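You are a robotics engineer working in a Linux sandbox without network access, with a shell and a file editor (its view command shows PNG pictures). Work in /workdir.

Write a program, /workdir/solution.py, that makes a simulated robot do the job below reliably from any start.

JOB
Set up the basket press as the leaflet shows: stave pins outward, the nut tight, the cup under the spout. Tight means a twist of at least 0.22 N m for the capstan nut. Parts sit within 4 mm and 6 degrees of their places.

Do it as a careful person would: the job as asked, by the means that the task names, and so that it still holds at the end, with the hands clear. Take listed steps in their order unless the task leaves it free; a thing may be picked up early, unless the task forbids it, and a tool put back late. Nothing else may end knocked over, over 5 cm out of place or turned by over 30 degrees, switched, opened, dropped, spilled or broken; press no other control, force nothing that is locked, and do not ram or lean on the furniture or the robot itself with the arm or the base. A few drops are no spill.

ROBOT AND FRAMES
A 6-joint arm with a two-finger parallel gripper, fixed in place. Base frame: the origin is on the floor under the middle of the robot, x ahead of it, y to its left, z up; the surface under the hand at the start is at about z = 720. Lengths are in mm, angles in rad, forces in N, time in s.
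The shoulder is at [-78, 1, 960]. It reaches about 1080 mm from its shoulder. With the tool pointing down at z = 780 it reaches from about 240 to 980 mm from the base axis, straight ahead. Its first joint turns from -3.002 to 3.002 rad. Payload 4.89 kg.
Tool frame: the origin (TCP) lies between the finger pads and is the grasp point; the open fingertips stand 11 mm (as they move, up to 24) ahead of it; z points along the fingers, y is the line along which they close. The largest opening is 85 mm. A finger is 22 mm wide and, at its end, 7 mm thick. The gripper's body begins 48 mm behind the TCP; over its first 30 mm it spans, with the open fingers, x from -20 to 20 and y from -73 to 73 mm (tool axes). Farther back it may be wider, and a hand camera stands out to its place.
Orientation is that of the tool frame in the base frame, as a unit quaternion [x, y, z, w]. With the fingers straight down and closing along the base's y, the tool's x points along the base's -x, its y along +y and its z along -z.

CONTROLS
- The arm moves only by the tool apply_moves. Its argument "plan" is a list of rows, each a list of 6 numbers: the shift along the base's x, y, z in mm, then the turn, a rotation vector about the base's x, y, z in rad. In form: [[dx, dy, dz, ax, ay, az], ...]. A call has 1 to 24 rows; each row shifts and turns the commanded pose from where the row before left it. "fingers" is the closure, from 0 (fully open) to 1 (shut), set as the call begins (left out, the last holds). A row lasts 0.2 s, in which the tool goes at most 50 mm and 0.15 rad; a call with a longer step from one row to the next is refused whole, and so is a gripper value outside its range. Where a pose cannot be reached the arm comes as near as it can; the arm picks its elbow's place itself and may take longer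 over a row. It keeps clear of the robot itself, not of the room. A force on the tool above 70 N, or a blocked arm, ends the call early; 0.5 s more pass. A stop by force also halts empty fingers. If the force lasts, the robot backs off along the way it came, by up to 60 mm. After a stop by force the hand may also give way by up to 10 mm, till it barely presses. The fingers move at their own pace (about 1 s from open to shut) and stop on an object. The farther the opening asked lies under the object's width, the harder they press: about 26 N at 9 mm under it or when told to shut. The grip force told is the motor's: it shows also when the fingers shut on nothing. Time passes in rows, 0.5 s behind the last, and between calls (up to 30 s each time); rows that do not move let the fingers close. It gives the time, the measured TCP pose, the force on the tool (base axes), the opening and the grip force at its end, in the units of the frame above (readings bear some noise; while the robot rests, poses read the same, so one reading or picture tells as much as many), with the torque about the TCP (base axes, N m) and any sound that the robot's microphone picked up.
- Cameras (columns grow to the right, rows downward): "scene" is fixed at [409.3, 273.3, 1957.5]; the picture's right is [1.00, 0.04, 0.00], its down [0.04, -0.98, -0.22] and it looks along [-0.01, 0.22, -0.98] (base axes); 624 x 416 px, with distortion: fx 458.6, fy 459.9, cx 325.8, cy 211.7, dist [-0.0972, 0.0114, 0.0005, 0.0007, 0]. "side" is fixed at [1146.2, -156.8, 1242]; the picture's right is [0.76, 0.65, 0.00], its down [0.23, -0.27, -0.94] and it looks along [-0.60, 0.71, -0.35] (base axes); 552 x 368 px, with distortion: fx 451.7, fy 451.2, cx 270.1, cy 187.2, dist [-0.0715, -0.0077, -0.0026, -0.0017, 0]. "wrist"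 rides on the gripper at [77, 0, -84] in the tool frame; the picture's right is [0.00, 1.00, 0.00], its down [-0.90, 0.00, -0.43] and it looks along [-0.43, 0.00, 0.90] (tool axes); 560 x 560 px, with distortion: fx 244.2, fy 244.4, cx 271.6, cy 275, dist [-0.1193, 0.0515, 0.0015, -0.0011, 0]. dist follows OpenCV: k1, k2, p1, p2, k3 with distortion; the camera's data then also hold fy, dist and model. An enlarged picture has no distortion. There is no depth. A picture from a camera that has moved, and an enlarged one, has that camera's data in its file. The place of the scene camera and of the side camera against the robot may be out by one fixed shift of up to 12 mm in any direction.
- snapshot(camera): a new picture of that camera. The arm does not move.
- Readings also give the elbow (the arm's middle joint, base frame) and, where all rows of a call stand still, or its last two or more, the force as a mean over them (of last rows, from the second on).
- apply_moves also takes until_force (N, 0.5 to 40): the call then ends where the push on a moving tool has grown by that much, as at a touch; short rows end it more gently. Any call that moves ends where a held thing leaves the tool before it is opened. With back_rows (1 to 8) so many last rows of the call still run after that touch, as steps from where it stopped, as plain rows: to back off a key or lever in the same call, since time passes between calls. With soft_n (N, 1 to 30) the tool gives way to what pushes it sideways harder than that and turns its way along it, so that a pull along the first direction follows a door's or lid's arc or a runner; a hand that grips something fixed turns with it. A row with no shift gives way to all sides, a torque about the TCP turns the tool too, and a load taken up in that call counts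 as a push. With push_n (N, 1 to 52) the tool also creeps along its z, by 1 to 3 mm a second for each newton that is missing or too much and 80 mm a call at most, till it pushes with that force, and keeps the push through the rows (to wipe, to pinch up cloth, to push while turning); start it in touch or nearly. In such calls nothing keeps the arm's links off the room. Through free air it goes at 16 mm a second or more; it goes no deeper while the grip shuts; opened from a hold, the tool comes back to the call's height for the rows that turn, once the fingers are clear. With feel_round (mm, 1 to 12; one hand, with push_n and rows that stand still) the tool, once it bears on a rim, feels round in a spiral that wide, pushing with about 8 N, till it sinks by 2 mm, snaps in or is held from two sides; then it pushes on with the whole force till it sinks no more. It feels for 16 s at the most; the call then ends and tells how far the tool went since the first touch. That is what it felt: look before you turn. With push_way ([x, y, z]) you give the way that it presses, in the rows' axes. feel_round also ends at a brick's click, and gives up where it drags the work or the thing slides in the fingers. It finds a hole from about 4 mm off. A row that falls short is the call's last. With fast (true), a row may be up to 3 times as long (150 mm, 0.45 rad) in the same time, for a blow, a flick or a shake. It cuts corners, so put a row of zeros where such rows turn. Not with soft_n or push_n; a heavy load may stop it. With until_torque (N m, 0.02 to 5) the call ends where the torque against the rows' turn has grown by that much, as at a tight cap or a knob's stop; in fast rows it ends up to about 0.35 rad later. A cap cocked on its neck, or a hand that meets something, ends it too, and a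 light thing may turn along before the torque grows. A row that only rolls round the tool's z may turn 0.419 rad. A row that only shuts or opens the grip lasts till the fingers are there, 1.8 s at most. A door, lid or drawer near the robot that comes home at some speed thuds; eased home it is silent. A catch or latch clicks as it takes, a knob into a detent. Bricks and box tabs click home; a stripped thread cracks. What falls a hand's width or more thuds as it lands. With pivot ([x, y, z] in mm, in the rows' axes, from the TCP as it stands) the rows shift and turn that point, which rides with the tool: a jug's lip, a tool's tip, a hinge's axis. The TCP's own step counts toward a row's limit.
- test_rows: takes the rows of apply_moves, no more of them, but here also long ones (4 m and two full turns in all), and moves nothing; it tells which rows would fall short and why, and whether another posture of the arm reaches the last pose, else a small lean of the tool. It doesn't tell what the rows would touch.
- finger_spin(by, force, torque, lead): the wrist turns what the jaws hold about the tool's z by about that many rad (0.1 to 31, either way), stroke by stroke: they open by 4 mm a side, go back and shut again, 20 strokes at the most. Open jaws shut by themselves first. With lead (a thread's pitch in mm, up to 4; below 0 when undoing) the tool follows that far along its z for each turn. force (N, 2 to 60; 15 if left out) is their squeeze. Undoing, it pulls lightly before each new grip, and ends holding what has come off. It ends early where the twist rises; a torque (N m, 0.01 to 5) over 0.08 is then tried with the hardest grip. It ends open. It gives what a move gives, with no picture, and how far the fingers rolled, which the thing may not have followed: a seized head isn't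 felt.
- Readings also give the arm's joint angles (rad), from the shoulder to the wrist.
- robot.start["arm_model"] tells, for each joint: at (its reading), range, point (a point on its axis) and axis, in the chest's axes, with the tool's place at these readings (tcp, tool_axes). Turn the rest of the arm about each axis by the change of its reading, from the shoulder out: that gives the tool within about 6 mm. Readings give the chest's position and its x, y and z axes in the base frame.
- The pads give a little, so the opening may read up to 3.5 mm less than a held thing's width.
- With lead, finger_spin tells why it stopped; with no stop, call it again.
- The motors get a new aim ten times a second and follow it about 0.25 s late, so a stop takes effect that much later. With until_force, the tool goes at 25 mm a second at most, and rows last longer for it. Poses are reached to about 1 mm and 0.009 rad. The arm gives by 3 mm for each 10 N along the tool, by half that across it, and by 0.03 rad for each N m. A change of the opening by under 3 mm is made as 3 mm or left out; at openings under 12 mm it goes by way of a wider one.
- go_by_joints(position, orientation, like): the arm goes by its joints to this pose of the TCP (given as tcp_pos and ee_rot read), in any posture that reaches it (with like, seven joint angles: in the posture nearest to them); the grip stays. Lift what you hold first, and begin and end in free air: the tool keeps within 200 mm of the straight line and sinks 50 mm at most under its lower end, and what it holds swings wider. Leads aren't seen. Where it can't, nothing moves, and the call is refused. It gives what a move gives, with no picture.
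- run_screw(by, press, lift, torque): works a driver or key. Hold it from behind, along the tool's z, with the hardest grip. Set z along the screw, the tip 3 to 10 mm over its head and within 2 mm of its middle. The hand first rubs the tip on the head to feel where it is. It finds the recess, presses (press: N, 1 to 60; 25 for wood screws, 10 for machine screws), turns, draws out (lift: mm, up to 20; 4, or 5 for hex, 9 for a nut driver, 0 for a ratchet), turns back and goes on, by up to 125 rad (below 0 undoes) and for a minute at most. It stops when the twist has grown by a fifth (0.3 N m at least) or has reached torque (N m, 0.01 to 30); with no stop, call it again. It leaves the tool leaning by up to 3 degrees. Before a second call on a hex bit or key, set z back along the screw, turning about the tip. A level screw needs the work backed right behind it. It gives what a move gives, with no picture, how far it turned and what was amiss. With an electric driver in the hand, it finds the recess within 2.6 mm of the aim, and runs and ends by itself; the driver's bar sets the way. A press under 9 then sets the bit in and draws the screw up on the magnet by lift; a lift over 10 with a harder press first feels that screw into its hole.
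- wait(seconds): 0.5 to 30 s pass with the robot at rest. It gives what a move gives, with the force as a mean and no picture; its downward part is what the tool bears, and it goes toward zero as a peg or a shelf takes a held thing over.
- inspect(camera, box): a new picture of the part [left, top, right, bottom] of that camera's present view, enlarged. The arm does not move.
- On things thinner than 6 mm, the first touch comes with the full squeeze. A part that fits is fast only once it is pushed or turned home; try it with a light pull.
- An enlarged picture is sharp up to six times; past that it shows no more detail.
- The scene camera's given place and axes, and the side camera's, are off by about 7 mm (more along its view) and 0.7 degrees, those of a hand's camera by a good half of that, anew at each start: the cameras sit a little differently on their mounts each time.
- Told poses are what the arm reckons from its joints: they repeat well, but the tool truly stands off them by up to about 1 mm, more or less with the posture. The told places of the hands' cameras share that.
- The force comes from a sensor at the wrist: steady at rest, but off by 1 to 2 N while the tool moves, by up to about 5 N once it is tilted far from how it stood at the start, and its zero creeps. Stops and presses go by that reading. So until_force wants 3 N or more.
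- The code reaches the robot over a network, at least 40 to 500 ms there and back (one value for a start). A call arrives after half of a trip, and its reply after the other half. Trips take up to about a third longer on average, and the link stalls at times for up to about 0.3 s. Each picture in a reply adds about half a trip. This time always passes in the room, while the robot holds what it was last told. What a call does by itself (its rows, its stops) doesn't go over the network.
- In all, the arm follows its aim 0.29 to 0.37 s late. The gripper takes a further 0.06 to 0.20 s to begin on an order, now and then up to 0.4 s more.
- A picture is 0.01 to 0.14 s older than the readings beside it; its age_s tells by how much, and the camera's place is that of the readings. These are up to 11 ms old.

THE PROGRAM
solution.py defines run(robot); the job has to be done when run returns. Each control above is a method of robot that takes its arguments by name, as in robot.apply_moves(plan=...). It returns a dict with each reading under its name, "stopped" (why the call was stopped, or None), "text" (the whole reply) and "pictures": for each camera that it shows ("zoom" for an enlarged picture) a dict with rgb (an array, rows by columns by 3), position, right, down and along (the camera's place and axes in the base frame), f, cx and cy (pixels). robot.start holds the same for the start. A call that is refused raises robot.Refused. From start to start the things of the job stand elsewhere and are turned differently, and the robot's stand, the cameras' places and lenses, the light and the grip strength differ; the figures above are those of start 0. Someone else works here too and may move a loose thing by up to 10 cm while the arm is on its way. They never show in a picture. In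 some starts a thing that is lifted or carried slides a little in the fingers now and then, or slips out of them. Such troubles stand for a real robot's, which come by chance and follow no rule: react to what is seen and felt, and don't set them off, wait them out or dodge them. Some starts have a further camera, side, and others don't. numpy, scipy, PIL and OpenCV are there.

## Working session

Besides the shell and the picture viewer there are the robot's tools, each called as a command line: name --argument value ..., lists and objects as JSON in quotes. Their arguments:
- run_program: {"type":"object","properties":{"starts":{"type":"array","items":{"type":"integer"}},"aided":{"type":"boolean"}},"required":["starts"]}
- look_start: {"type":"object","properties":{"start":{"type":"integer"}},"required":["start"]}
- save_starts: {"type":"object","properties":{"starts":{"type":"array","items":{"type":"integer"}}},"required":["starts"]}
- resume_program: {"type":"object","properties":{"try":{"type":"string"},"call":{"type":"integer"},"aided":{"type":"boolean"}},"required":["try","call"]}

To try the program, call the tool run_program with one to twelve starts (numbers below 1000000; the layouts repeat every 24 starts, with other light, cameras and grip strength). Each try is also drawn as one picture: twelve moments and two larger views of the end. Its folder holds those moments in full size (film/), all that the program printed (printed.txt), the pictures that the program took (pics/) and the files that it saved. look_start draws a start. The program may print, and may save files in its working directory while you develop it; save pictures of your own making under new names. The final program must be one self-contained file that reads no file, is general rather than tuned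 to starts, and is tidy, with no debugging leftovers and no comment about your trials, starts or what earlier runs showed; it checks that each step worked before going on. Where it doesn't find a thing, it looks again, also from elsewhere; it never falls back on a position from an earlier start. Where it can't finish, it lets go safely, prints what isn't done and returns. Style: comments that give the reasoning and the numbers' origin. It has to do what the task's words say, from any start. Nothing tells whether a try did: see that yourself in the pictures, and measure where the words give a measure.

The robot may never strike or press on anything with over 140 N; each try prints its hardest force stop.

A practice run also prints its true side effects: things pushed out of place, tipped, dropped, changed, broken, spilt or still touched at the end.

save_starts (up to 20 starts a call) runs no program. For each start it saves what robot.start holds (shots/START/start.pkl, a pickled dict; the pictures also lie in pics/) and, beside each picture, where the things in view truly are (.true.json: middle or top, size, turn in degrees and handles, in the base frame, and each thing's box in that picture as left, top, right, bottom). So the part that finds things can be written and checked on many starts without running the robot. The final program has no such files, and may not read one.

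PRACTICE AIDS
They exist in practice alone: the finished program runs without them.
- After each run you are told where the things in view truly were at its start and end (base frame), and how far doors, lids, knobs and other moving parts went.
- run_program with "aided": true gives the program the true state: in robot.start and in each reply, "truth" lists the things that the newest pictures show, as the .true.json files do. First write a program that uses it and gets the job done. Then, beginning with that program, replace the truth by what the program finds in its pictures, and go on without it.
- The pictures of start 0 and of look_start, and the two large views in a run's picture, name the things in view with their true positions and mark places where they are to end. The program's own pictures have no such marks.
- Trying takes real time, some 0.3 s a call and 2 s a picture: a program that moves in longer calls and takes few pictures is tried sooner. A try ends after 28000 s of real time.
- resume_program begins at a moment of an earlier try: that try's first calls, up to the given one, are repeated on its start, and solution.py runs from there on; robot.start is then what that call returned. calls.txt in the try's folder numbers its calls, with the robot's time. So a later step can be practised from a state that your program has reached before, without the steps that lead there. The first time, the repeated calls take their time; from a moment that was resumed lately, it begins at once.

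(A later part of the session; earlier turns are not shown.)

```bash
cd /workdir/dev; sed -n 1,360p src/60_job.py
```

```text
# ----------------------------------------------------------------------------------- the job

SAFE = TABLE + 275  # nothing on the bench is higher: the leaflet's top is at 268, the spindle's at 235
# The least likeness of a thing that is taken for found. A bag's edges are soft, the disc is dark,
# and the nut glares. Nothing else on the bench is much like the racks or the leaflet.
SURE = dict.fromkeys(COUNTS, 0.45) | {"bag": 0.33, "disc": 0.38, "nut": 0.36, "rack": 0.25, "leaflet": 0.15}
# The points of the bench that a survey looks at, to and fro.
TILES = [(x, y, 0) for y, way in ((-150, 1), (30, -1), (210, 1)) for x in np.arange(-540, 540, 175)[::way]]
PITCH = 1.75  # the spindle is an M12
TIGHT = 0.32  # N m: the task's 0.22, with room for the thread's drag (0.04) and the sensor's noise


def viewpoint(point, distance, heading=0.0):
    """A tool pose whose camera looks at a point about as steeply as the arm's reach allows."""
    for tilt, swing in sorted(itertools.product(range(-15, 46, 5), (0, -45, 45, -90, 90, -135, 135)),
                              key=lambda option: abs(option[0]) + abs(option[1]) / 10):
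        axes = tool_axes(wrap(bearing(point) + heading + swing * DEG), tilt * DEG)
        sight = axes @ (-0.1, 0, 0.995)  # the middle of the picture's upper half, which the fingers leave free
        tcp = pose(point - distance * sight - axes @ CAMERA[:3, 3], axes)
        tcp[2, 3] = max(tcp[2, 3], SAFE + 30)
        if reachable(tcp):
            return tcp
    return within_reach(tcp)


def side_view(point, azimuth, bench):
    """A tool pose whose camera looks at a point from one side, 30 degrees off the vertical if the arm can."""
    for slant, spin in itertools.product(np.array([30, 20, 10, 0]) * DEG, np.array([0, 60, -60, 120, -120]) * DEG):
        yaw = azimuth + np.pi + spin
        eye = point + 330 * (turn(UP * azimuth) @ (np.sin(slant), 0, np.cos(slant)))
        for tilt in np.array([10, 25, 40]) * DEG:
            axes = tool_axes(yaw, tilt)
            tcp = pose(eye - axes @ CAMERA[:3, 3], axes)
            tcp[2, 3] = max(tcp[2, 3], SAFE + 30)
            x, y, z = carry(inverse(tcp @ CAMERA), point)
            if reachable(tcp) and abs(x) < 0.5 * z and -0.7 * z < y < -0.2 * z and bench.room(tcp, FULL_GAP, []) > 5:
                return tcp
    return viewpoint(point, 400)


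class Job:
    def __init__(self, robot):
        self.robot, self.arm = robot, Arm(robot)
        self.eyes = Eyes(self.arm)
        self.bench = None
        self.load, self.grip = None, None  # the thing in the hand
        # Its pose in the tool frame: as it was taken, as it is reckoned now, and as the camera shows it.
        self.taken, self.held, self.seen = None, None, None
        self.doubts = []  # places where things may no longer be as they were seen
        self.aim = None  # the tool pose of the grip or entry that is being tried
        self.seeds = itertools.count()
        self.stuck = -1  # counts the times that a part couldn't be taken
        self.tight = False

    # ---- moving

    def check(self, stopped):
        """Take in how a move ended."""
        if self.load:
            self.load.frame = self.arm.tcp @ self.held
            if abs(self.arm.gap - self.grip.width) > 4 or "left the tool" in (stopped or ""):
                thing, self.load = self.load, None
                self.forget(thing)
                raise Trouble(f"the {thing.kind} has left the fingers")
        if stopped:
            self.doubts.append(self.arm.tcp[:3, 3])
            raise Trouble("the hand met something on its way")

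    def travel(self, goal, gap=None):
        """Up, over everything, and down to a pose."""
        points = hand_at(0).corners
        if self.load:
            points = np.r_[points, carry(self.held, self.load.shape.hull)]
        under = max(-(points @ end[2, :3]).min() for end in (self.arm.tcp, goal))
        self.check(self.arm.follow(arc(self.arm.tcp, goal, SAFE + under), gap))

    def look_from(self, tcp, point, reach):
        """A picture of a place, taken as near to a pose as the arm gets."""
        with contextlib.suppress(OutOfReach):
            self.travel(tcp, FULL_GAP)
        return self.eyes.look(point, reach)

    def approach(self, goal):
        """Move gently to a pose; a touch counts as arriving if it comes in the last 2 mm."""
        stopped = self.arm.move(goal, until_force=5)
        self.check(stopped if length(self.arm.tcp[:3, 3] - goal[:3, 3]) > 2 else None)

    def retreat(self):
        """Take the open hand off a part, and up."""
        with contextlib.suppress(OutOfReach):
            self.check(self.arm.move(shifted(self.arm.tcp, 30 * way_in(self.arm.tcp)), 6))
            self.shift(70 * UP, 30)

    # ---- finding things

    def find_press(self):
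        """Find the press in the scene picture; if the arm hides it there, from another stance."""
        start = self.arm.tcp
        for swing in (0, 0.5, -0.5):
            with contextlib.suppress(Trouble):
                if swing:  # gently, as the walls aren't known yet
                    stance = level(*SHOULDER) @ level(yaw=swing) @ level(*-SHOULDER) @ start
                    self.arm.follow(arc(self.arm.tcp, stance, stance[2, 3]), until_force=8)
                place, redness = spot_tray(View(self.robot.snapshot(camera="scene")["pictures"]["scene"]))
                if redness > 0.15 and self.measure_press(place):
                    return
        raise GiveUp("the press isn't found")

    def measure_press(self, place):
        """Calibrate the wrist camera on the press, from four sides; False if it isn't at that place."""
        heading, views, frames = bearing(place), [], []
        stances = ((2.3, 70, -60, 410), (0.8, 130, 60, 390), (-0.8, 0, -60, 420), (-2.3, 70, 60, 400))
        for spin, ahead, side, height in stances:
            axes = tool_axes(heading + spin)
            eye = place + turn(UP * (heading + spin)) @ (-ahead, side, height)
            view = self.look_from(within_reach(pose(eye - axes @ CAMERA[:3, 3], axes)), place + 70 * UP, 165)
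            place, redness = spot_tray(view)
            if redness < 0.15:
                return False
            if frames:
                frame = level(*place, yaw_of(frames[-1]))
            else:
                frame = sweep(PRESS, level(*place), [view], 4, 2, np.arange(0, 360, 3) * DEG)
            frame = sweep(PRESS, frame, [view], 6, 1.5, (-0.03, 0, 0.03))
            frames.append(refine(PRESS, frame, [view], spread=(20, 20, 8, 1e-6, 1e-6, 0.1)))
            views.append(view)
        press, mount, _ = calibrate(views, frames)
        if edge_support(PRESS, press, views)[0] < 0.45:
            return False
        self.bench, self.eyes.mount = Bench(press), mount
        return True

    def survey_bench(self):
        """Take pictures of the whole bench, and add the missing things that stand on it."""
        press = self.bench.press
        views = [self.look_from(viewpoint(point, 440), point, 250) for point in carry(press, TILES)]
        if not any(self.eyes.blue):
            # The table's blue is the bluest half of what the bench shows.
            grid = carry(press, [(x, y, 0) for x in np.arange(*BENCH[:2], 15) for y in np.arange(BENCH[2], 200, 15)])
            hues = np.concatenate([View.read(v.hue, v.project(grid)[v.inside(v.project(grid))]) for v in views])
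            self.eyes.blue = np.median(hues[hues[:, 0] < np.percentile(hues[:, 0], 60)], 0)
            views = [v.tinted(self.eyes.blue) for v in views]
        top = TopView(views, press, (BENCH[0] + 20, BENCH[1] - 20, BENCH[2] - 10, BENCH[3] - 60))
        for kind in COUNTS:
            if self.bench.missing(kind):
                self.detect(top, kind)
        return views

    def views_round(self, point, reach):
        """Pictures of a place from six sides and from above."""
        sides = [side_view(point, bearing(point) + a, self.bench) for a in np.arange(30, 360, 60) * DEG]
        return [self.look_from(tcp, point, reach) for tcp in [*sides, viewpoint(point, 380)]]

    def detect(self, top, kind):
        """Add the missing things of a kind that the views show standing on the table."""
        shape, found, turns = SHAPES[kind], [], np.array([-0.5, 0, 0.5]) * yaw_step(kind)
        for frame in top.candidates(kind):
            if self.bench.vacant(carry(frame, shape.middle)):
                found.append(fit(kind, frame, top.views, self.bench.solids(), 3.0, turns))
        for frame, score in sorted(found, key=lambda f: -f[1]):
            thing = Thing(kind, frame)
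            if self.bench.missing(kind) and score > SURE[kind] and self.bench.vacant(thing.middle):
                if sunk(shape, frame, [(PRESS, self.bench.press)]) < 4:  # the press's board is of the blocks' wood
                    self.bench.things.append(thing)

    def locate(self, thing, allowance=0.0):
        """Measure a level thing from where the hand is; False if it isn't there."""
        view = self.eyes.look_at(thing.shape, thing.frame, 20)
        frame, score = fit(thing.kind, thing.frame, [view], self.bench.solids(thing), 4.0, np.array([-4, 0, 4]) * DEG)
        if score + allowance < SURE[thing.kind]:
            return False
        thing.frame = frame
        return True

    def forget(self, thing):
        self.bench.things.remove(thing)
        self.doubts.append(thing.middle)

    def review(self, point):
        """Check the things round a point against new pictures, then seek there whatever is missing."""
        bench, point = self.bench, point * (1, 1, 0) + (TABLE + 30) * UP
        views = self.views_round(point, 170)
        doubted = self.take_stock(views, point)
        found = {}
        for _ in range(sum(map(bench.missing, ORDER))):
            for kind in ORDER:
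                if bench.missing(kind) and kind not in found:
                    places = [bench.press @ slot for slot in bench.open_slots(kind)[::len(slots(kind)[0])]]
                    places = [frame for frame in places if length((frame[:3, 3] - point)[:2]) < 210]
                    found[kind] = seek(kind, views, bench.solids(), point, 190, next(self.seeds), places)
            kind = max(found, key=lambda k: found[k][1] - SURE[k], default=None)
            if kind is None or found[kind][1] < SURE[kind]:
                break
            thing = Thing(kind, found.pop(kind)[0])
            thing.slot = next((slot for slot in bench.open_slots(kind) if bench.sits_in(thing, slot)), None)
            bench.things.append(thing)
            # What was found near it, or not at all, may show better now that it is known.
            found = {k: (frame, score) for k, (frame, score) in found.items() if score > SURE[k]
                     and length(carry(frame, SHAPES[k].middle) - thing.middle) > thing.shape.radius + SHAPES[k].radius}
        # A thing that shows poorly, but nowhere else, is still where it was.
        for score, thing in doubted:
            if score > 0.15 and bench.missing(thing.kind) and bench.vacant(thing.middle):
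                bench.things.append(thing)

    def take_stock(self, views, point):
        """Measure the things round a point anew. Those that don't show as they should are struck
        off and returned, with their likeness. What lies under a later layer, or is on the spindle, can't move."""
        bench, doubted = self.bench, []
        seated = [t.kind for t in bench.things if t.slot is not None and t.kind != "cup"]
        layer = max([ORDER.index(kind) + (kind in ("disc", "nut")) for kind in seated], default=0)
        for thing in bench.things:
            if thing.kind not in ORDER[0 if thing.slot is None else layer:] or length((thing.middle - point)[:2]) > 210:
                continue
            others = bench.solids(thing)
            if edge_support(thing.shape, thing.frame, views, others)[1] > 0.6 * thing.shape.crease.sum():
                frame = refine(thing.shape, thing.frame, views, others, (2, 2, 0.3, 0.005, 0.005, 0.05))
                score = likeness(thing.kind, frame, views, others)
                if score < SURE[thing.kind] - (0.05 if thing.slot is None else 0.15):
                    doubted.append((score, thing))
                elif thing.standing:
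                    thing.frame = level(*frame[:2, 3], TABLE, yaw_of(frame))
                else:
                    thing.frame = frame
                    if thing.slot is not None and not bench.sits_in(thing, thing.slot, 3.5, 5 * DEG):
                        thing.slot = None
        bench.things = [t for t in bench.things if all(t is not other for _, other in doubted)]
        return sorted(doubted, key=lambda entry: -entry[0])

    def search(self, kind):
        """Look the whole bench over for a missing part, then closely at the likeliest places."""
        views, sightings = self.survey_bench(), []
        for point in carry(self.bench.press, TILES) if self.bench.missing(kind) else []:
            near = sorted((v for v in views if v.inside(v.project(point), 20)), key=lambda v: length(v.eye - point))[:5]
            sightings.append(seek(kind, near, self.bench.solids(), point, 120, next(self.seeds)))
        places = [carry(frame, SHAPES[kind].middle) for frame, _ in sorted(sightings, key=lambda entry: -entry[1])]
        for place in [*places[:3], self.bench.press[:3, 3]]:
            if self.bench.missing(kind):
                self.review(place)

    # ---- handling

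    def pads(self):
        """Frame between the pads, with z along the closing line."""
        return self.arm.tcp @ pose((0, 0, tip_reach(self.arm.gap) - 10), np.c_[Z, X, Y])

    def sag(self):
        """How far the hoop has swung down about the lug that it is held by; under 8 degrees count as none.
        A weak grip can't hold it level, so it is left to hang till its far side rests on something."""
        swing = turn_between(self.held, self.taken) @ Y
        return swing if self.load.kind == "hoop" and self.grip.fits and abs(swing) > 8 * DEG else 0.0

    def resting(self, share=1.0):
        """The held part's pose in the tool frame, with its sag (or a share of that) undone."""
        if self.sag():
            return expm(share * logm(self.taken @ inverse(self.held))).real @ self.held  # along the arc of its swing
        if self.load.kind == "hoop" and length(turn_between(self.taken, self.held)) < 2.5 * DEG:
            # The camera sees only half the ring, and may misplace it by 3 mm. It can only have sunk.
            return shifted(self.taken, (self.held - self.taken)[2, 3] * Z)
        return self.held

    def carry_to(self, frame, step=45.0, **options):
        """Move the held part straight to a pose."""
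        self.check(self.arm.move(frame @ inverse(self.resting()), step, **options))

    def shift(self, by, step=45.0, **options):
        self.check(self.arm.move(within_reach(shifted(self.arm.tcp, by)), step, **options))

    def draw_out(self):
        """A held part that is under the tray or the spout has to come out sideways before it can rise."""
        points = carry(inverse(self.bench.press) @ self.arm.tcp @ self.held, self.load.shape.cloud)
        away, points = unit(points.mean(0) * (1, 1, 0)), points[points[:, 2] < 60]
        for distance in range(0, 100, 5):
            x, y, _ = (points + distance * away).T
            if not ((np.hypot(x, y) < 102) | (np.abs(y) < 20) & (x > 0) & (x < 125)).any():
                break
        if distance:
            self.shift(distance * self.bench.press[:3, :3] @ away, until_force=5)

    def carry_over(self, frame):
        """Carry the held part across the bench, to over a pose."""
        self.draw_out()
        tcp, goal, shape = self.arm.tcp, frame @ inverse(self.resting()), self.load.shape
        part = carry(self.held, np.r_[shape.hull, thinned(shape.cloud, 8.0)])
        swings = self.load.kind == "hoop"
        if swings:  # it counts as a full disc, or it would dip over the spindle, and may swing down by 15 degrees
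            inner = [(x, y, 0) for x in range(-70, 71, 10) for y in range(-70, 71, 10) if np.hypot(x, y) < 76]
            part = np.r_[part, carry(self.held, inner)]
            part -= np.outer(np.sin(15 * DEG) * length(part), tcp[2, :3])
        way = Terrain(self.bench, self.load).route(tcp, goal, part, hand_at(round(self.arm.gap)).skin)
        if way is None:
            self.travel(goal)
            return

        def guarded(at):
            """Over the press, the hoop goes slowly and stops at a touch."""
            return swings and length((carry(at, part) - self.bench.press[:3, 3])[:, :2]).min() < 110

        for slowly, stretch in itertools.groupby(line(tcp, way[0], 20) + way[:1] + paced(way, 25), guarded):
            self.check(self.arm.follow(stretch, **({"until_force": 6} if slowly else {})))

    def abandon(self, thing, grip, reason):
        """Give up a grip before the part is lifted."""
        self.arm.grasp(max(grip.wide, self.arm.gap + 8))
        self.forget(thing)
        self.retreat()
        raise Trouble(f"the {thing.kind} {reason}")

    def pick(self, thing, grip):
        goal = self.aim = thing.frame @ grip.local
        upright, others = tilt_of(thing.frame) < 1 * DEG, self.bench.solids(thing)
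        self.travel(shifted(goal, 50 * way_in(goal) + (LIFT - 50) * UP), grip.wide)
        if upright:
            planned = thing.frame
            if not self.locate(thing):
                self.forget(thing)
                raise Trouble(f"the {thing.kind} isn't where it was")
            goal = thing.frame @ grip.local
            if length(turn_between(planned, thing.frame)) > 0.3 or self.bench.room(goal, grip.wide, others) < 0.5:
                raise Trouble(f"the {thing.kind} needs another grip")
        self.check(self.arm.move(shifted(goal, 50 * way_in(goal) + (LIFT - 60) * UP)))
        far, near = (shifted(goal, back * way_in(goal)) for back in (50, 8))
        self.check(self.arm.follow(line(self.arm.tcp, far) + [near], until_force=5))
        self.approach(goal)
        self.arm.grasp(0)
        if abs(self.arm.gap - grip.width) > 3:
            self.abandon(thing, grip, "isn't between the fingers as planned")
        # The pads centre the part and square it up; along them it stays where it was seen.
        pads, meant = self.pads(), self.arm.tcp @ inverse(grip.local)
        off = inverse(pads) @ thing.frame @ inverse(meant) @ pads
        start = pads @ level(*off[:2, 3], 0, yaw_of(off)) @ inverse(pads) @ meant
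        view = self.eyes.look_at(thing.shape, start, 20)
        seen = refine(thing.shape.fine, start, [view], others, TAKEN, 1.5, pads)
        if upright and edge_support(thing.shape.fine, seen, [view], others)[0] < SURE[thing.kind] - 0.17:
            self.abandon(thing, grip, "has moved since it was seen")
        self.load, self.grip = thing, grip
        self.taken = self.held = inverse(self.arm.tcp) @ start
        self.seen = inverse(self.arm.tcp) @ seen
        on_table = thing.standing
        self.carry_to(shifted(start, 8 * UP), 4)
        if thing.kind == "hoop" and grip.fits and on_table:
            # If it is going to sag, it should do so here and not over the staves. 170 mm let it hang at 50 degrees.
            for rise in (40, 130):
                self.shift(rise * UP, 15)
                self.check_load()
                if not self.sag():
                    break
        self.aim = None

    def check_load(self):
        """See how the part sits in the fingers now. One picture tells a slide far better than a
        pose, so it is held against the one taken as the fingers closed. False if it doesn't show."""
        shape, tcp, pads = self.load.shape.fine, self.arm.tcp, self.pads()
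        view, others = self.eyes.look_at(shape, tcp @ self.seen, 20), self.bench.solids(self.load)
        before = refine(shape, tcp @ self.seen, [view], others, SIDEWAYS, 1.5, pads)
        now = slid(shape, before, view, pads, others)
        if edge_support(shape, before if now is None else now, [view], others)[0] < 0.3:
            view = self.eyes.look(pads[:3, 3], 1.5 * shape.radius)
            guesses = [before if now is None else now, swung(self.load.shape, before, view, pads, others)]
            supports = [edge_support(shape, guess, [view], others)[0] for guess in guesses]
            now = guesses[1] if supports[1] > max(0.4, supports[0] + 0.2) else now
```

```bash
cd /workdir/dev; sed -n 360,700p src/60_job.py
```

```text
            now = guesses[1] if supports[1] > max(0.4, supports[0] + 0.2) else now
        if now is not None:
            self.held = inverse(tcp) @ now @ inverse(before) @ tcp @ self.held
        now = before if now is None else now
        # Across the pads the picture is the better guide.
        off = inverse(pads) @ tcp @ self.held @ inverse(now) @ pads
        self.held = inverse(tcp) @ pads @ level(*off[:2, 3], 0, yaw_of(off)) @ inverse(pads) @ now
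        self.seen = inverse(tcp) @ now
        return edge_support(shape, now, [view], others)[0] > SURE[self.load.kind] - 0.17

    def local_press(self):
        """The press as it shows from here, which takes out the arm's error in this posture."""
        press, view = self.bench.press, self.eyes.look(self.bench.press[:3, 3] + 80 * UP, 110)
        others = self.bench.solids(self.load)[1:] + [(self.load.shape, self.arm.tcp @ self.held)]
        seen = refine(PRESS, press, [view], others, (0.7, 0.7, 0.3, 1e-6, 1e-6, 0.001), 1.5)
        return seen if length(seen[:3, 3] - press[:3, 3]) < 1.5 else press

    def lower(self, goal, depth=5.0):
        """Lower the part until it bears on something, at most to a depth under the goal;
        returns how far above the goal it is then."""
        tcp = goal @ inverse(self.resting())
        stopped = self.arm.move(shifted(tcp, -depth * UP), 2.0, until_force=4)
        self.check(stopped if "left the tool" in (stopped or "") else None)
        return self.arm.tcp[2, 3] - tcp[2, 3]

    def let_go(self, gap):
        self.arm.grasp(max(gap, self.arm.gap + 4))
        self.load = None
        self.retreat()

    def set_down(self, goal):
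        """Set the held part on the table. One that is turned over for that is looked at from all sides."""
        thing = self.load
        simple = tilt_of(goal) < 1 * DEG and tilt_of(self.arm.tcp @ self.resting()) < 25 * DEG
        self.carry_over(shifted(goal, 20 * UP))
        self.check_load()
        if self.sag():
            self.carry_to(shifted(goal, 20 * UP), until_force=10)
        self.lower(goal, -18)  # a part that has swung in the fingers may touch down as early as this
        self.lower(goal, 8 if tilt_of(goal) < 1 * DEG else 1)
        self.let_go(self.grip.slack)
        thing.frame = goal
        if not (simple and self.locate(thing)):
            self.forget(thing)

    def drag(self, thing):
        """Draw a thing that the fingers can't get round into the clear, with their tips on it."""
        plan = plan_drag(self.bench, thing)
        if plan:
            tcp, shift = plan
            self.aim = tcp
            self.travel(shifted(tcp, LIFT * UP), 0)
            self.check(self.arm.move(shifted(tcp, 50 * UP)))
            self.check(self.arm.move(shifted(tcp, 6 * UP), until_force=5))
            thing.frame = shifted(thing.frame, shift / 2)
            self.forget(thing)
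            touched = self.arm.move(shifted(tcp, -10 * UP), 2.0, until_force=4)
            count = int(length(shift) / 4) + 1
            options = {"push_n": 6, "push_way": [0, 0, -1]} if touched else {"until_force": 10}
            self.arm.rows([STILL] * 5 + [[*shift / count, 0, 0, 0]] * count, **options)
            self.retreat()
            self.bench.failures.append(tcp)  # if the thing hasn't moved, the next try is a different one
            self.aim = None
        return bool(plan)

    def hook(self, goal):
        """Set a sagging hoop's low side on the pins behind the staves, and swing its lug down about that."""
        outward = -np.sign(self.grip.local[0, 3]) * goal[:3, 0]
        edge = 75.8 * outward @ goal[:3, :3]  # of the ring's inside, across from the hand
        axes = (goal @ inverse(self.resting()))[:3, :3]

        def tcp_for(beyond, over, share=0.0):
            place = carry(goal, edge) + beyond * outward + over * UP
            return pose(place - axes @ carry(self.resting(share), edge), axes)

        # It comes down 6 mm beyond the staves, to midway between their tops and their pins. Drawn back
        # 2 mm more than it takes, it leans on them, and so can't miss the pins.
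        start = tcp_for(6, 13)
        way = [shifted(start, max(0, self.arm.tcp[2, 3] - start[2, 3]) * UP), start, tcp_for(-2, 13)]
        # As it levels, it is eased off the staves again; the last 6 mm are left to be felt.
        way += [tcp_for(2 * (share - 1), 6 * share, share) for share in np.linspace(0, 1, 8)]
        for tcp in way:
            self.check(self.arm.move(tcp, until_force=10))
        self.held, self.seen = self.resting(), self.resting() @ inverse(self.held) @ self.seen
        self.lower(goal)

    def insert(self, slot):
        """Bring the held part to its place and seat it there."""
        thing, goal = self.load, self.bench.press @ slot
        outward, height, mouth, home, pokes = ENTRIES[thing.kind]
        off = thing.middle - carry(goal, thing.shape.middle)
        if length(off) > 20 or length(turn_between(thing.frame, goal)) > 10 * DEG:
            gate = gate_of(self.bench, thing.kind, goal)
            self.carry_over(gate)
            shows = self.check_load()
            tcp = goal @ inverse(self.resting())
            room = self.bench.room(tcp, self.grip.width, self.bench.solids(thing))
            if not shows or strain(tcp) == np.inf or room < 0.3:
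                raise Trouble(f"the {thing.kind} has slid too far in the fingers")
            if self.sag():
                self.hook(goal)
                return
            self.carry_to(gate, until_force=4)
            if outward:
                self.carry_to(shifted(goal, height * UP), until_force=4)
        elif off[2] < mouth - 5:  # it is in its opening already, only askew
            self.carry_to(shifted(goal, off[2] * UP), until_force=15)
            if self.lower(goal) < home:
                return
        self.carry_to(shifted(goal, (mouth + 7) * UP), until_force=4)
        self.check_load()
        goal, rim = self.local_press() @ slot, mouth
        self.aim = goal @ inverse(self.resting())
        for poke in pokes:
            aim = goal @ pose((*poke, 0))
            self.carry_to(shifted(aim, (rim + 5) * UP), until_force=6)
            rest = self.lower(aim, -rim - 2.5)
            if rest < rim + 3.5 or not self.arm.reply["stopped"]:
                rest = self.lower(aim)
            if rest < home:
                return
            rim = max(mouth, rest)
            self.shift(4 * UP)
        raise Trouble(f"the {thing.kind} doesn't go down into its place")

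    def place(self, slot):
        thing = self.load
        self.insert(slot)
        self.let_go(self.grip.slack + (8 if thing.kind == "cup" else 0))  # the cup widens towards its rim
        on_thread = level(*thing.frame[:3, 3], yaw_of(thing.frame))
        thing.frame = on_thread if thing.kind == "nut" else self.bench.press @ slot
        # It was felt to go home, so a poorer likeness will do.
        if not self.locate(thing, 0.1) or not self.bench.sits_in(thing, slot):
            self.forget(thing)
            raise Trouble(f"the {thing.kind} isn't seen in its place")
        thing.slot, self.aim = slot, None

    def screw(self):
        """Run the nut down and tighten it. The fingers take its hub between its arms, so each
        new grip begins with a look."""
        nut = next(t for t in self.bench.things if t.kind == "nut")
        arm, seat, opening = self.arm, self.bench.press @ nut.slot, 44
        if length((arm.tcp[:3, 3] - seat[:3, 3])[:2]) > 30 or lean_of(arm.tcp) > 5 * DEG:
            self.travel(within_reach(pose(seat[:3, 3] + 80 * UP, tool_axes(bearing(seat[:3, 3])))), opening)
        for _ in range(20):  # 10 mm of thread take 12 strokes of half a turn
            view, others = self.eyes.look_at(nut.shape, nut.frame, 25), self.bench.solids(nut)
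            frame = level(*seat[:2, 3], nut.frame[2, 3])
            frame = sweep(nut.shape, frame, [view], 0, 1, np.arange(0, 180, 3) * DEG, others)
            nut.frame = refine(nut.shape, frame, [view], others, (0.5, 0.5, 5, 1e-6, 1e-6, 0.3))
            if likeness("nut", nut.frame, [view], others) < 0.3:
                self.forget(nut)
                raise Trouble("the nut isn't seen on the spindle")
            # The pads sit firmest a sixteenth of a turn clockwise from square to the arms, where the hub
            # is narrowest. Should they slip from there, they come up against the arms and drive those.
            place = (*seat[:2, 3], nut.frame[2, 3] + 11 + tip_reach(30))
            tcps = pose(place, tool_axes(yaw_of(nut.frame) + np.array([-22.5, 157.5]) * DEG))
            tcp = tcps[np.argmin(np.where(reachable(tcps), joints(tcps)[2], np.inf))]
            self.check(arm.follow(arc(arm.tcp, shifted(tcp, 30 * UP), 0), opening))
            self.check(arm.move(shifted(tcp, 5 * UP), until_force=5))
            self.approach(tcp)
            tight = self.stroke(nut, 0.2 if nut.frame[2, 3] - seat[2, 3] > 2.5 else 0.08)
            arm.grasp(opening)
            self.shift(40 * UP, 10)
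            if tight:
                if nut.frame[2, 3] - seat[2, 3] > 4:
                    raise GiveUp("the nut binds before it reaches the disc")
                self.tight = True
                return
        raise GiveUp("the nut doesn't get tight")

    def twist(self):
        """The torque about the vertical, as the mean of four readings; one alone is off by 0.02 N m."""
        return np.mean([self.arm.note(self.robot.wait(seconds=0.5))["torque"][2] for _ in range(4)])

    def stroke(self, nut, pace):
        """Grip the nut and turn it clockwise as far as the wrist goes, by pace in each row; True once it is tight."""
        arm, zero, careful = self.arm, self.twist(), 0
        arm.grasp(0)
        for _ in range(70):
            roll = joints(arm.tcp)[2]
            if roll > ROLL_LIMIT - 0.13:
                break
            # A stop takes effect 0.3 s late, and leaves no twist to read. So after one, the nut is
            # turned in steps of 0.04 rad, which add 0.05 N m each once it bears on the disc.
            count, step, options = (2, 0.02, {}) if careful else (22, pace, {"until_torque": 0.13})
            step = min(step, (ROLL_LIMIT - 0.1 - roll) / count)
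            stopped = arm.rows([[0, 0, -PITCH * step / (2 * np.pi), 0, 0, -step]] * count + [STILL] * 2, **options)
            careful = 20 if stopped else max(0, careful - 1)
            nut.frame = shifted(nut.frame, -PITCH * (joints(arm.tcp)[2] - roll) / (2 * np.pi) * UP)
            if arm.torque[2] - zero > TIGHT - 0.03 and self.twist() - zero > TIGHT:
                return True
        return False

    # ---- the steps

    def move_aside(self, thing, goals=None):
        plan = plan_aside(self.bench, thing, goals)
        if plan:
            self.pick(thing, plan[0])
            self.set_down(plan[1])
            self.bench.failures.append(plan[1] @ plan[0].local)  # if it has to be moved again, then to another place
        return bool(plan)

    def transfer(self, things, goals):
        plan = things and plan_transfer(self.bench, things, goals)
        if plan:
            self.pick(*plan[:2])
            self.place(inverse(self.bench.press) @ plan[2])
        return bool(plan)

    def advance(self, kind):
        """Put one part of a kind in its place, or make that easier."""
        bench = self.bench
        things, goals = bench.loose(kind), [bench.press @ slot for slot in bench.open_slots(kind)]
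        # What has fallen into the press comes out first, from the top down; then what has fallen elsewhere.
        fallen = [t for t in bench.loose() if bench.astray(t) or t.kind == kind and not t.standing]
        for thing in sorted(fallen, key=lambda t: -t.middle[2]):
            if thing.kind == kind and tilt_of(thing.frame) < 25 * DEG and self.transfer([thing], goals):
                return
            if self.move_aside(thing, goals if thing.kind == kind else None):
                return
            if bench.astray(thing) and self.drag(thing):
                return
        standing = [t for t in things if t.standing]
        if self.transfer(standing, goals) or any(self.move_aside(thing, goals) for thing in standing):
            return
        # It can't be taken as it lies: draw it into the clear, or clear away a neighbour.
        apart = {t: length(t.middle - things[0].middle) - t.shape.radius for t in bench.loose() if t is not things[0]}
        neighbours = [t for t in sorted(apart, key=apart.get) if apart[t] < 90]
        ways = [functools.partial(self.drag, things[0])]
        ways += [functools.partial(self.move_aside, t) for t in neighbours[:2]]
        self.stuck += 1  # each time, another way comes first
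        if not any(ways[(self.stuck + k) % len(ways)]() for k in range(len(ways))):
            self.forget(things[0])  # it may have been seen wrongly
            raise Trouble(f"no way is found to take the {kind}")

    def recover(self):
        """Get the hand empty and clear, and look at whatever may have been upset."""
        if self.load:
            self.shift(6 * UP, 3)
            self.check_load()
            held = Grip(self.load.shape, inverse(self.resting()), self.grip.width, 0, False, 8)
            plan = plan_aside(self.bench, self.load, held=held)
            if not plan:
                raise GiveUp(f"no place is found to set the {self.load.kind} down")
            self.set_down(plan[1])
        while self.doubts:
            point = self.doubts.pop()
            self.doubts = [p for p in self.doubts if length((p - point)[:2]) > 80]
            self.review(point)

    def finished(self):
        """Look the press over from all sides; False if the cup has to be set again."""
        bench = self.bench
        views = self.views_round(bench.press[:3, 3] + 120 * UP, 170)
        for thing in bench.things:
            if thing.kind in ("stave", "hoop", "block", "cup"):  # the rest is hidden, or held by the spindle
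                others = bench.solids(thing)
                # What went in later may have pushed it from where it was seen, most likely home.
                fits = [refine(thing.shape, frame, views, others, (2, 2, 2, 0.02, 0.02, 0.05))
                        for frame in (thing.frame, bench.press @ thing.slot)]
                scores = [likeness(thing.kind, frame, views, others) for frame in fits]
                thing.frame = fits[np.argmax(scores)]
                if not bench.sits_in(thing, thing.slot, 4, 6 * DEG) or max(scores) < 0.15:
                    if thing.kind != "cup":
                        raise GiveUp(f"a {thing.kind} is off its place under the tight nut")
                    self.forget(thing)
                    return False
        return True

    def work(self):
        """Take the leaflet's steps in their order, each as often as it needs."""
        self.find_press()
        self.survey_bench()
        self.carry_on()

    def carry_on(self):
        searches, most, idle = 0, 0, 0
        while idle < 30:  # a fallen part takes up to four steps: out of the press, on its side, upright, into place
            seated = sum(t.slot is not None for t in self.bench.things)
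            most, idle = max(most, seated), 0 if seated > most else idle + 1
            try:
                self.recover()
                lost = next((kind for kind in ORDER if self.bench.missing(kind)), None)
                kind = next((kind for kind in ORDER if self.bench.open_slots(kind)), None)
                if lost:
                    searches += 1
                    if searches > 6:
                        raise GiveUp(f"a {lost} isn't found")
                    self.search(lost)
                elif kind in ("cup", None) and not self.tight:
                    self.screw()
                elif kind:
                    self.advance(kind)
                elif self.finished():
                    return
            except Trouble as trouble:
                print(f"Trying again: {trouble}.")
                if self.aim is not None:
                    self.bench.failures.append(self.aim)
                self.aim = None
        raise GiveUp("too many steps have failed")

    def stand_clear(self):
        """Lower whatever is in the hand till it bears on something, let go, and rise."""
        arm = self.arm
        if self.load:
            with contextlib.suppress(OutOfReach):
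                arm.move(shifted(arm.tcp, (TABLE - arm.tcp[2, 3]) * UP), 5, until_force=4)
            arm.grasp(self.grip.slack)
        with contextlib.suppress(OutOfReach):
            arm.move(shifted(arm.tcp, 30 * way_in(arm.tcp)), 6)
            arm.move(within_reach(shifted(arm.tcp, max(0, SAFE + 60 - arm.tcp[2, 3]) * UP)), 30)

    def left_to_do(self):
        kinds = [kind for kind in ORDER if not self.bench or self.bench.open_slots(kind)]
        steps = [f"place the {kind}" + "s" * (COUNTS[kind] > 1) for kind in kinds]
        return steps + ["tighten the nut"] * (not self.tight)


def run(robot):
    job = Job(robot)
    try:
        job.work()
        print("The press is set up.")
    except Exception as reason:  # whatever ends the work, the hand must let go and stand clear
        job.stand_clear()
        print(f"Stopped: {reason}. Not done: {', '.join(job.left_to_do()) or 'to put that right'}.")
```

```bash
cd /workdir/dev; cat src/30_arm.py; cat src/00_head.py; cat t48.py; cat t22.py
```

```text
# --------------------------------------------------------------------------------------- arm
# Link lengths and joint ranges are those of robot.start["arm_model"], less a margin.
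# The functions of a pose also take a list of poses.

SHOULDER = np.array([60.0, 0.0, 960.0])  # where the first axis meets the second
UPPER_ARM, FOREARM, SIDE_OFFSET, WRIST_LINK, TOOL_LENGTH = 425.0, 392.0, 134.0, 100.0, 242.0
LINK_RADIUS = 56.0  # takes in the forearm's end and the wrist's housings, with their corners
ROLL_LIMIT = 2.97
# The arm keeps clear of the robot's body. As test_rows tells, that bounds the first joint and,
# against that joint, how far the upper arm must lean forward.
BASE_LIMITS = (-1.83, 2.05)
LEAST_STOOP = ((0.3, 0.55, 0.8, 1.2, 2.05), (-0.8, -0.3, -0.24, -0.23, 0.07))
DOWN = np.diag([-1.0, 1.0, -1.0])  # tool axes with the fingers straight down
STILL = [0.0] * 6


def tool_axes(yaw, tilt=0.0):
    """Fingers down, the camera looking towards yaw; tilt swings the fingertips that way too."""
    return turn(np.multiply.outer(yaw, UP)) @ turn([0, -tilt, 0]) @ DOWN


def wrist_of(tcp):
    """The wrist's middle, from the shoulder; the elbow's axis; the way of the wrist's middle link."""
    wrist = tcp[..., :3, 3] - TOOL_LENGTH * tcp[..., :3, 2] - SHOULDER
    base = np.arctan2(wrist[..., 1], wrist[..., 0]) - np.arcsin(np.minimum(1, SIDE_OFFSET / length(wrist[..., :2])))
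    side = np.stack([-np.sin(base), np.cos(base), 0 * base], -1)
    return wrist, side, unit(np.cross(tcp[..., :3, 2], side))


def joints(tcp):
    """First joint, elbow bend and tool roll at a pose. The bend is 0 where the arm can't go."""
    wrist, side, link = wrist_of(tcp)
    end = wrist - SIDE_OFFSET * side - WRIST_LINK * link
    span, base = length(end), np.arctan2(-side[..., 0], side[..., 1])
    bend = np.arccos(np.clip((span ** 2 - UPPER_ARM ** 2 - FOREARM ** 2) / (2 * UPPER_ARM * FOREARM), -1, 1))
    stoop = np.arctan2((end * np.cross(side, UP)).sum(-1), end[..., 2]) - np.arctan2(
        FOREARM * np.sin(bend), UPPER_ARM + FOREARM * np.cos(bend))
    # A nearly straight elbow moves badly, and so does a wrist close to the first axis.
    sound = (bend > 0.22) & (bend < 2.62) & (length(wrist[..., :2]) > SIDE_OFFSET + 90)
    sound &= (base > BASE_LIMITS[0]) & (base < BASE_LIMITS[1]) & (stoop > np.interp(base, *LEAST_STOOP))
    roll = np.arctan2((link * tcp[..., :3, 1]).sum(-1), -(link * tcp[..., :3, 0]).sum(-1))
    return base, bend * sound, roll


def links(tcp):
    """Points along the middles of the wrist's housings and of the forearm."""
    wrist, side, link = wrist_of(tcp)
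    knee = wrist - WRIST_LINK * link
    end = knee - SIDE_OFFSET * side
    span = length(end)[..., None]
    cosine = np.clip((UPPER_ARM ** 2 + span ** 2 - FOREARM ** 2) / (2 * UPPER_ARM * span), -1, 1)
    elbow = UPPER_ARM / span * (cosine * end + np.sqrt(1 - cosine ** 2) * np.cross(end, side))
    return SHOULDER + np.stack([*(knee + along * link for along in (-25, 10, 50)),
                                *(end + along * side for along in (-25, 5, 35, 65, 100)),
                                *(end + share * (elbow - end) for share in np.arange(0.1, 0.75, 0.1))], -2)


def reachable(tcp):
    _, bend, roll = joints(tcp)
    return (bend > 0) & (np.abs(roll) < ROLL_LIMIT)


def bearing(point):
    return np.arctan2(point[..., 1] - SHOULDER[1], point[..., 0] - SHOULDER[0])


def within_reach(tcp):
    """The pose itself, or the nearest one in or out along its bearing that the arm reaches."""
    outward = turn(UP * bearing(tcp[:3, 3]))[:, 0]
    candidates = shifted(tcp, np.outer(sorted(range(-500, 500, 5), key=abs), outward))
    return candidates[np.argmax(joints(candidates)[1] > 0)]


def attitude(tcp, place):
    """The tool's lean (a rotation vector) and spin, both taken against the bearing of a place near
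    it. Blending these four numbers swings the tool round the base without winding up the wrist."""
    axes = turn(-UP * bearing(place)) @ tcp[:3, :3]
    lean = unit(np.cross(-UP, axes[:, 2])) * lean_of(tcp)
    base, _, roll = joints(tcp)
    near = wrap(base - bearing(place)) - roll
    return np.r_[lean, near + wrap(yaw_of(turn(-lean) @ axes @ DOWN) - near)]


def axes_at(places, attitudes):
    return turn(np.outer(bearing(places), UP)) @ turn(attitudes[:, :3]) @ tool_axes(attitudes[:, 3])


def line(start, end, step=45.0, swing=0.14):
    """Poses along the straight way, each within a row's limits (50 mm, 0.15 rad) of the last."""
    shift, rotation = end[:3, 3] - start[:3, 3], turn_between(start, end)
    count = max(1, int(np.ceil(max(length(shift) / step, length(rotation) / swing))))
    shares = np.arange(1, count + 1)[:, None] / count
    return list(pose(start[:3, 3] + shift * shares, turn(rotation * shares) @ start[:3, :3]))


def paced(poses, step=45.0, swing=0.135):
    """Of poses that lie close together, as few as keep each row within a step and a swing."""
    kept = [poses[0]]
    for now, following in zip(poses[1:], poses[2:]):
        if length(following[:3, 3] - kept[-1][:3, 3]) > step or length(turn_between(kept[-1], following)) > swing:
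            kept += line(kept[-1], now, step, swing)
    return kept[1:] + line(kept[-1], poses[-1], step, swing)


def arc(start, end, height):
    """Poses up to a height, round the base, and down to the end."""
    first, last = (np.r_[bearing(p[:3, 3]), length(p[:2, 3] - SHOULDER[:2]), max(p[2, 3], height),
                         attitude(p, p[:3, 3])] for p in (start, end))
    way = np.linspace(first, last, 120)
    places = np.c_[SHOULDER[:2] + way[:, 1:2] * np.c_[np.cos(way[:, 0]), np.sin(way[:, 0])], way[:, 2]]
    way = [within_reach(p) for p in pose(places, axes_at(places, way[:, 3:]))]
    return line(start, way[0]) + paced(way) + line(way[-1], end)


class Arm:
    """Sends paths to the robot and keeps its latest readings."""

    def __init__(self, robot):
        self.robot = robot
        self.note(robot.start)

    def note(self, reply):
        self.reply = reply
        self.tcp = pose(reply["tcp_pos"], Rotation.from_quat(reply["ee_rot"]).as_matrix())
        self.gap = reply["finger_gap"]
        self.force = np.array(reply.get("mean force", reply["force"]), float)
        self.torque = np.array(reply["torque"], float)
        return reply

    def rows(self, plan, gap=None, **options):
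        """One call of apply_moves; returns why the arm stopped early, or None."""
        if gap is not None:
            options["fingers"] = float(np.clip(1 - gap / FULL_GAP, 0, 1))
        return self.note(self.robot.apply_moves(plan=np.asarray(plan, float).tolist(), **options))["stopped"]

    def grasp(self, gap):
        self.rows([STILL] * 3, gap)

    def follow(self, poses, gap=None, **options):
        """Go through the poses; returns why a force stopped the arm early, or None."""
        poses = list(poses)
        while poses:
            poses = line(self.tcp, poses[0], 49.5, 0.149) + poses[1:]
            batch, poses = poses[:24], poses[24:]
            plan = [np.r_[b[:3, 3] - a[:3, 3], turn_between(a, b)] for a, b in zip([self.tcp] + batch, batch)]
            stopped, gap = self.rows(plan, gap, **options), None
            if stopped:
                return stopped
            if length(self.tcp[:3, 3] - batch[-1][:3, 3]) > 10 or length(turn_between(self.tcp, batch[-1])) > 0.1:
                raise OutOfReach("the arm doesn't get where it should")
        return None

    def move(self, goal, step=45.0, gap=None, **options):
        return self.follow(line(self.tcp, goal, step), gap, **options)


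"""Set up the basket press as the leaflet shows.

Order of work: pulp bags, staves, hoop, half plates, blocks, pressure disc, capstan nut, cup.

Every part is a known rigid shape, so it is found by laying the edges of its model on the wrist
camera's pictures. The press doubles as the target that calibrates that camera. Each part is
looked at before it is taken, in the hand, and once it is in place; a step that failed is redone.

Lengths are in mm, angles in rad, forces in N. A pose is a 4 x 4 matrix. The press frame has its
origin on the table under the spindle, x towards the spout and z up.
"""
import contextlib
import functools
import itertools

import cv2
import numpy as np
from scipy import sparse
from scipy.linalg import expm, logm
from scipy.sparse.csgraph import dijkstra
from scipy.spatial import ConvexHull, KDTree
from scipy.spatial.transform import Rotation

TABLE = 720.0  # height of the table top, from the task
X, Y, Z = np.eye(3)
UP = Z
DEG = np.pi / 180


class Trouble(Exception):
    """A step went wrong; it can be redone after another look."""


class OutOfReach(Trouble):
    """The arm stopped short of a pose without touching anything."""


class GiveUp(Exception):
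    """The job can't be finished."""


from t22 import *
B=load('../runs/039_start45/state_0391_hoop.pkl');P=B.press
print(P[:3,3],yaw_of(P)/DEG,bearing(P[:3,3])/DEG)
for t in B.things:
    if t.slot is None: print(' ',t.kind,carry(inverse(P),t.middle),yaw_of(inverse(P)@t.frame)/DEG)
h=B.loose('hoop')[0];goals=[P@s for s in B.open_slots('hoop')]
_,g,goal=plan_transfer(B,[h],goals)
a,b=h.frame@g.local,goal@g.local
print('pick',carry(inverse(P),a[:3,3]),np.array(joints(a)),'place',carry(inverse(P),b[:3,3]),np.array(joints(b)),lean_of(b)/DEG, b[:3,:3])
taken=inverse(g.local)
for sag in (0,14,25,40):
    pads=pose((0,0,tip_reach(14)-10))
    for sgn in (1,-1):
        held=pads@pose(axes=turn(Y*sgn*sag*DEG))@inverse(pads)@taken
        if carry(a@held,h.shape.middle)[2]<=h.middle[2]+.1: break
    tcp=shifted(a,178*UP);shape=h.shape
    part=carry(held,np.r_[shape.hull,thinned(shape.cloud,8.0)])
    inner=[(x,y,0) for x in range(-70,71,10) for y in range(-70,71,10) if np.hypot(x,y)<76]
    part=np.r_[part,carry(held,inner)];part-=np.outer(np.sin(15*DEG)*length(part),tcp[2,:3])
    end=gate_of(B,'hoop',goal)@g.local;T=Terrain(B,h)
    import core
    r0=core.reachable;last=[None]
    def rr(t): last[0]=t;return r0(t)
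    core.reachable=rr
    w=T.route(tcp,end,part,hand_at(14).skin);core.reachable=r0
    t=last[0];bad=~reachable(t);print(sag,w is not None,len(t),bad.sum(),'end',carry(inverse(P),t[-1][:3,3]))
    if bad.any(): print(np.c_[carry(inverse(P),t[bad][:,:3,3]),np.array(joints(t[bad])).T][::max(1,bad.sum()//5)])
hg=Grip(h.shape,g.local,14,0,False,8);h.frame=shifted(goal,40*UP)
print('spots',[carry(inverse(P),s) for s in free_spots(B,h)]);print(plan_aside(B,h,held=hg) is not None)
import sys,pickle,time
from core import *
np.set_printoptions(suppress=True,precision=2,linewidth=200)
def load(f):
    st=pickle.load(open(f,'rb'));B=Bench(st['press'])
    for k,fr,sl in st['things']:
        t=Thing(k,fr);t.slot=sl;B.things.append(t)
    return B
if __name__=='__main__':
  for f,kind in (('../runs/019_start3/state_0076_bag.pkl','bag'),('../runs/019_start1/state_0511_block.pkl','block')):
    B=load(f);P=B.press
    print(f,'press',P[:3,3],yaw_of(P)/DEG,'r',length(P[:2,3]-SHOULDER[:2]))
    for t in B.things:
        if t.kind==kind: print(' ',t.kind,(inverse(P)@t.frame)[:3,3],yaw_of(inverse(P)@t.frame)/DEG,t.slot is not None)
    things=B.loose(kind);goals=[P@s for s in B.open_slots(kind)]
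    options=[g for g in grips(kind) if g.fits]
    places=grip_costs(goals,options);picks=grip_costs([t.frame for t in things],options)
    gates=np.array([shifted(gate_of(B,kind,g),40*UP) for g in goals])
    print(' finite places',np.isfinite(places).sum(1),'picks',np.isfinite(picks).sum(1))
    rows=[]
    for k,g in enumerate(goals):
        for j,gr in enumerate(options):
            if np.isfinite(places[k,j]) and gr.sound and gr.wide-gr.width>10:
                tcp=g@gr.local
                rows.append((min(B.room(shifted(tcp,b*way_in(tcp)),gr.slack,B.solids(*things)) for b in (0,20,50)),reachable(gates[k]@gr.local),lean_of(tcp)/DEG,places[k,j],picks[0,j],*gr.local[:3,3],gr.width))
    rows=np.array(rows,float);rows=rows[np.argsort(-rows[:,0])]
    print(len(rows));print(rows[:12])
```

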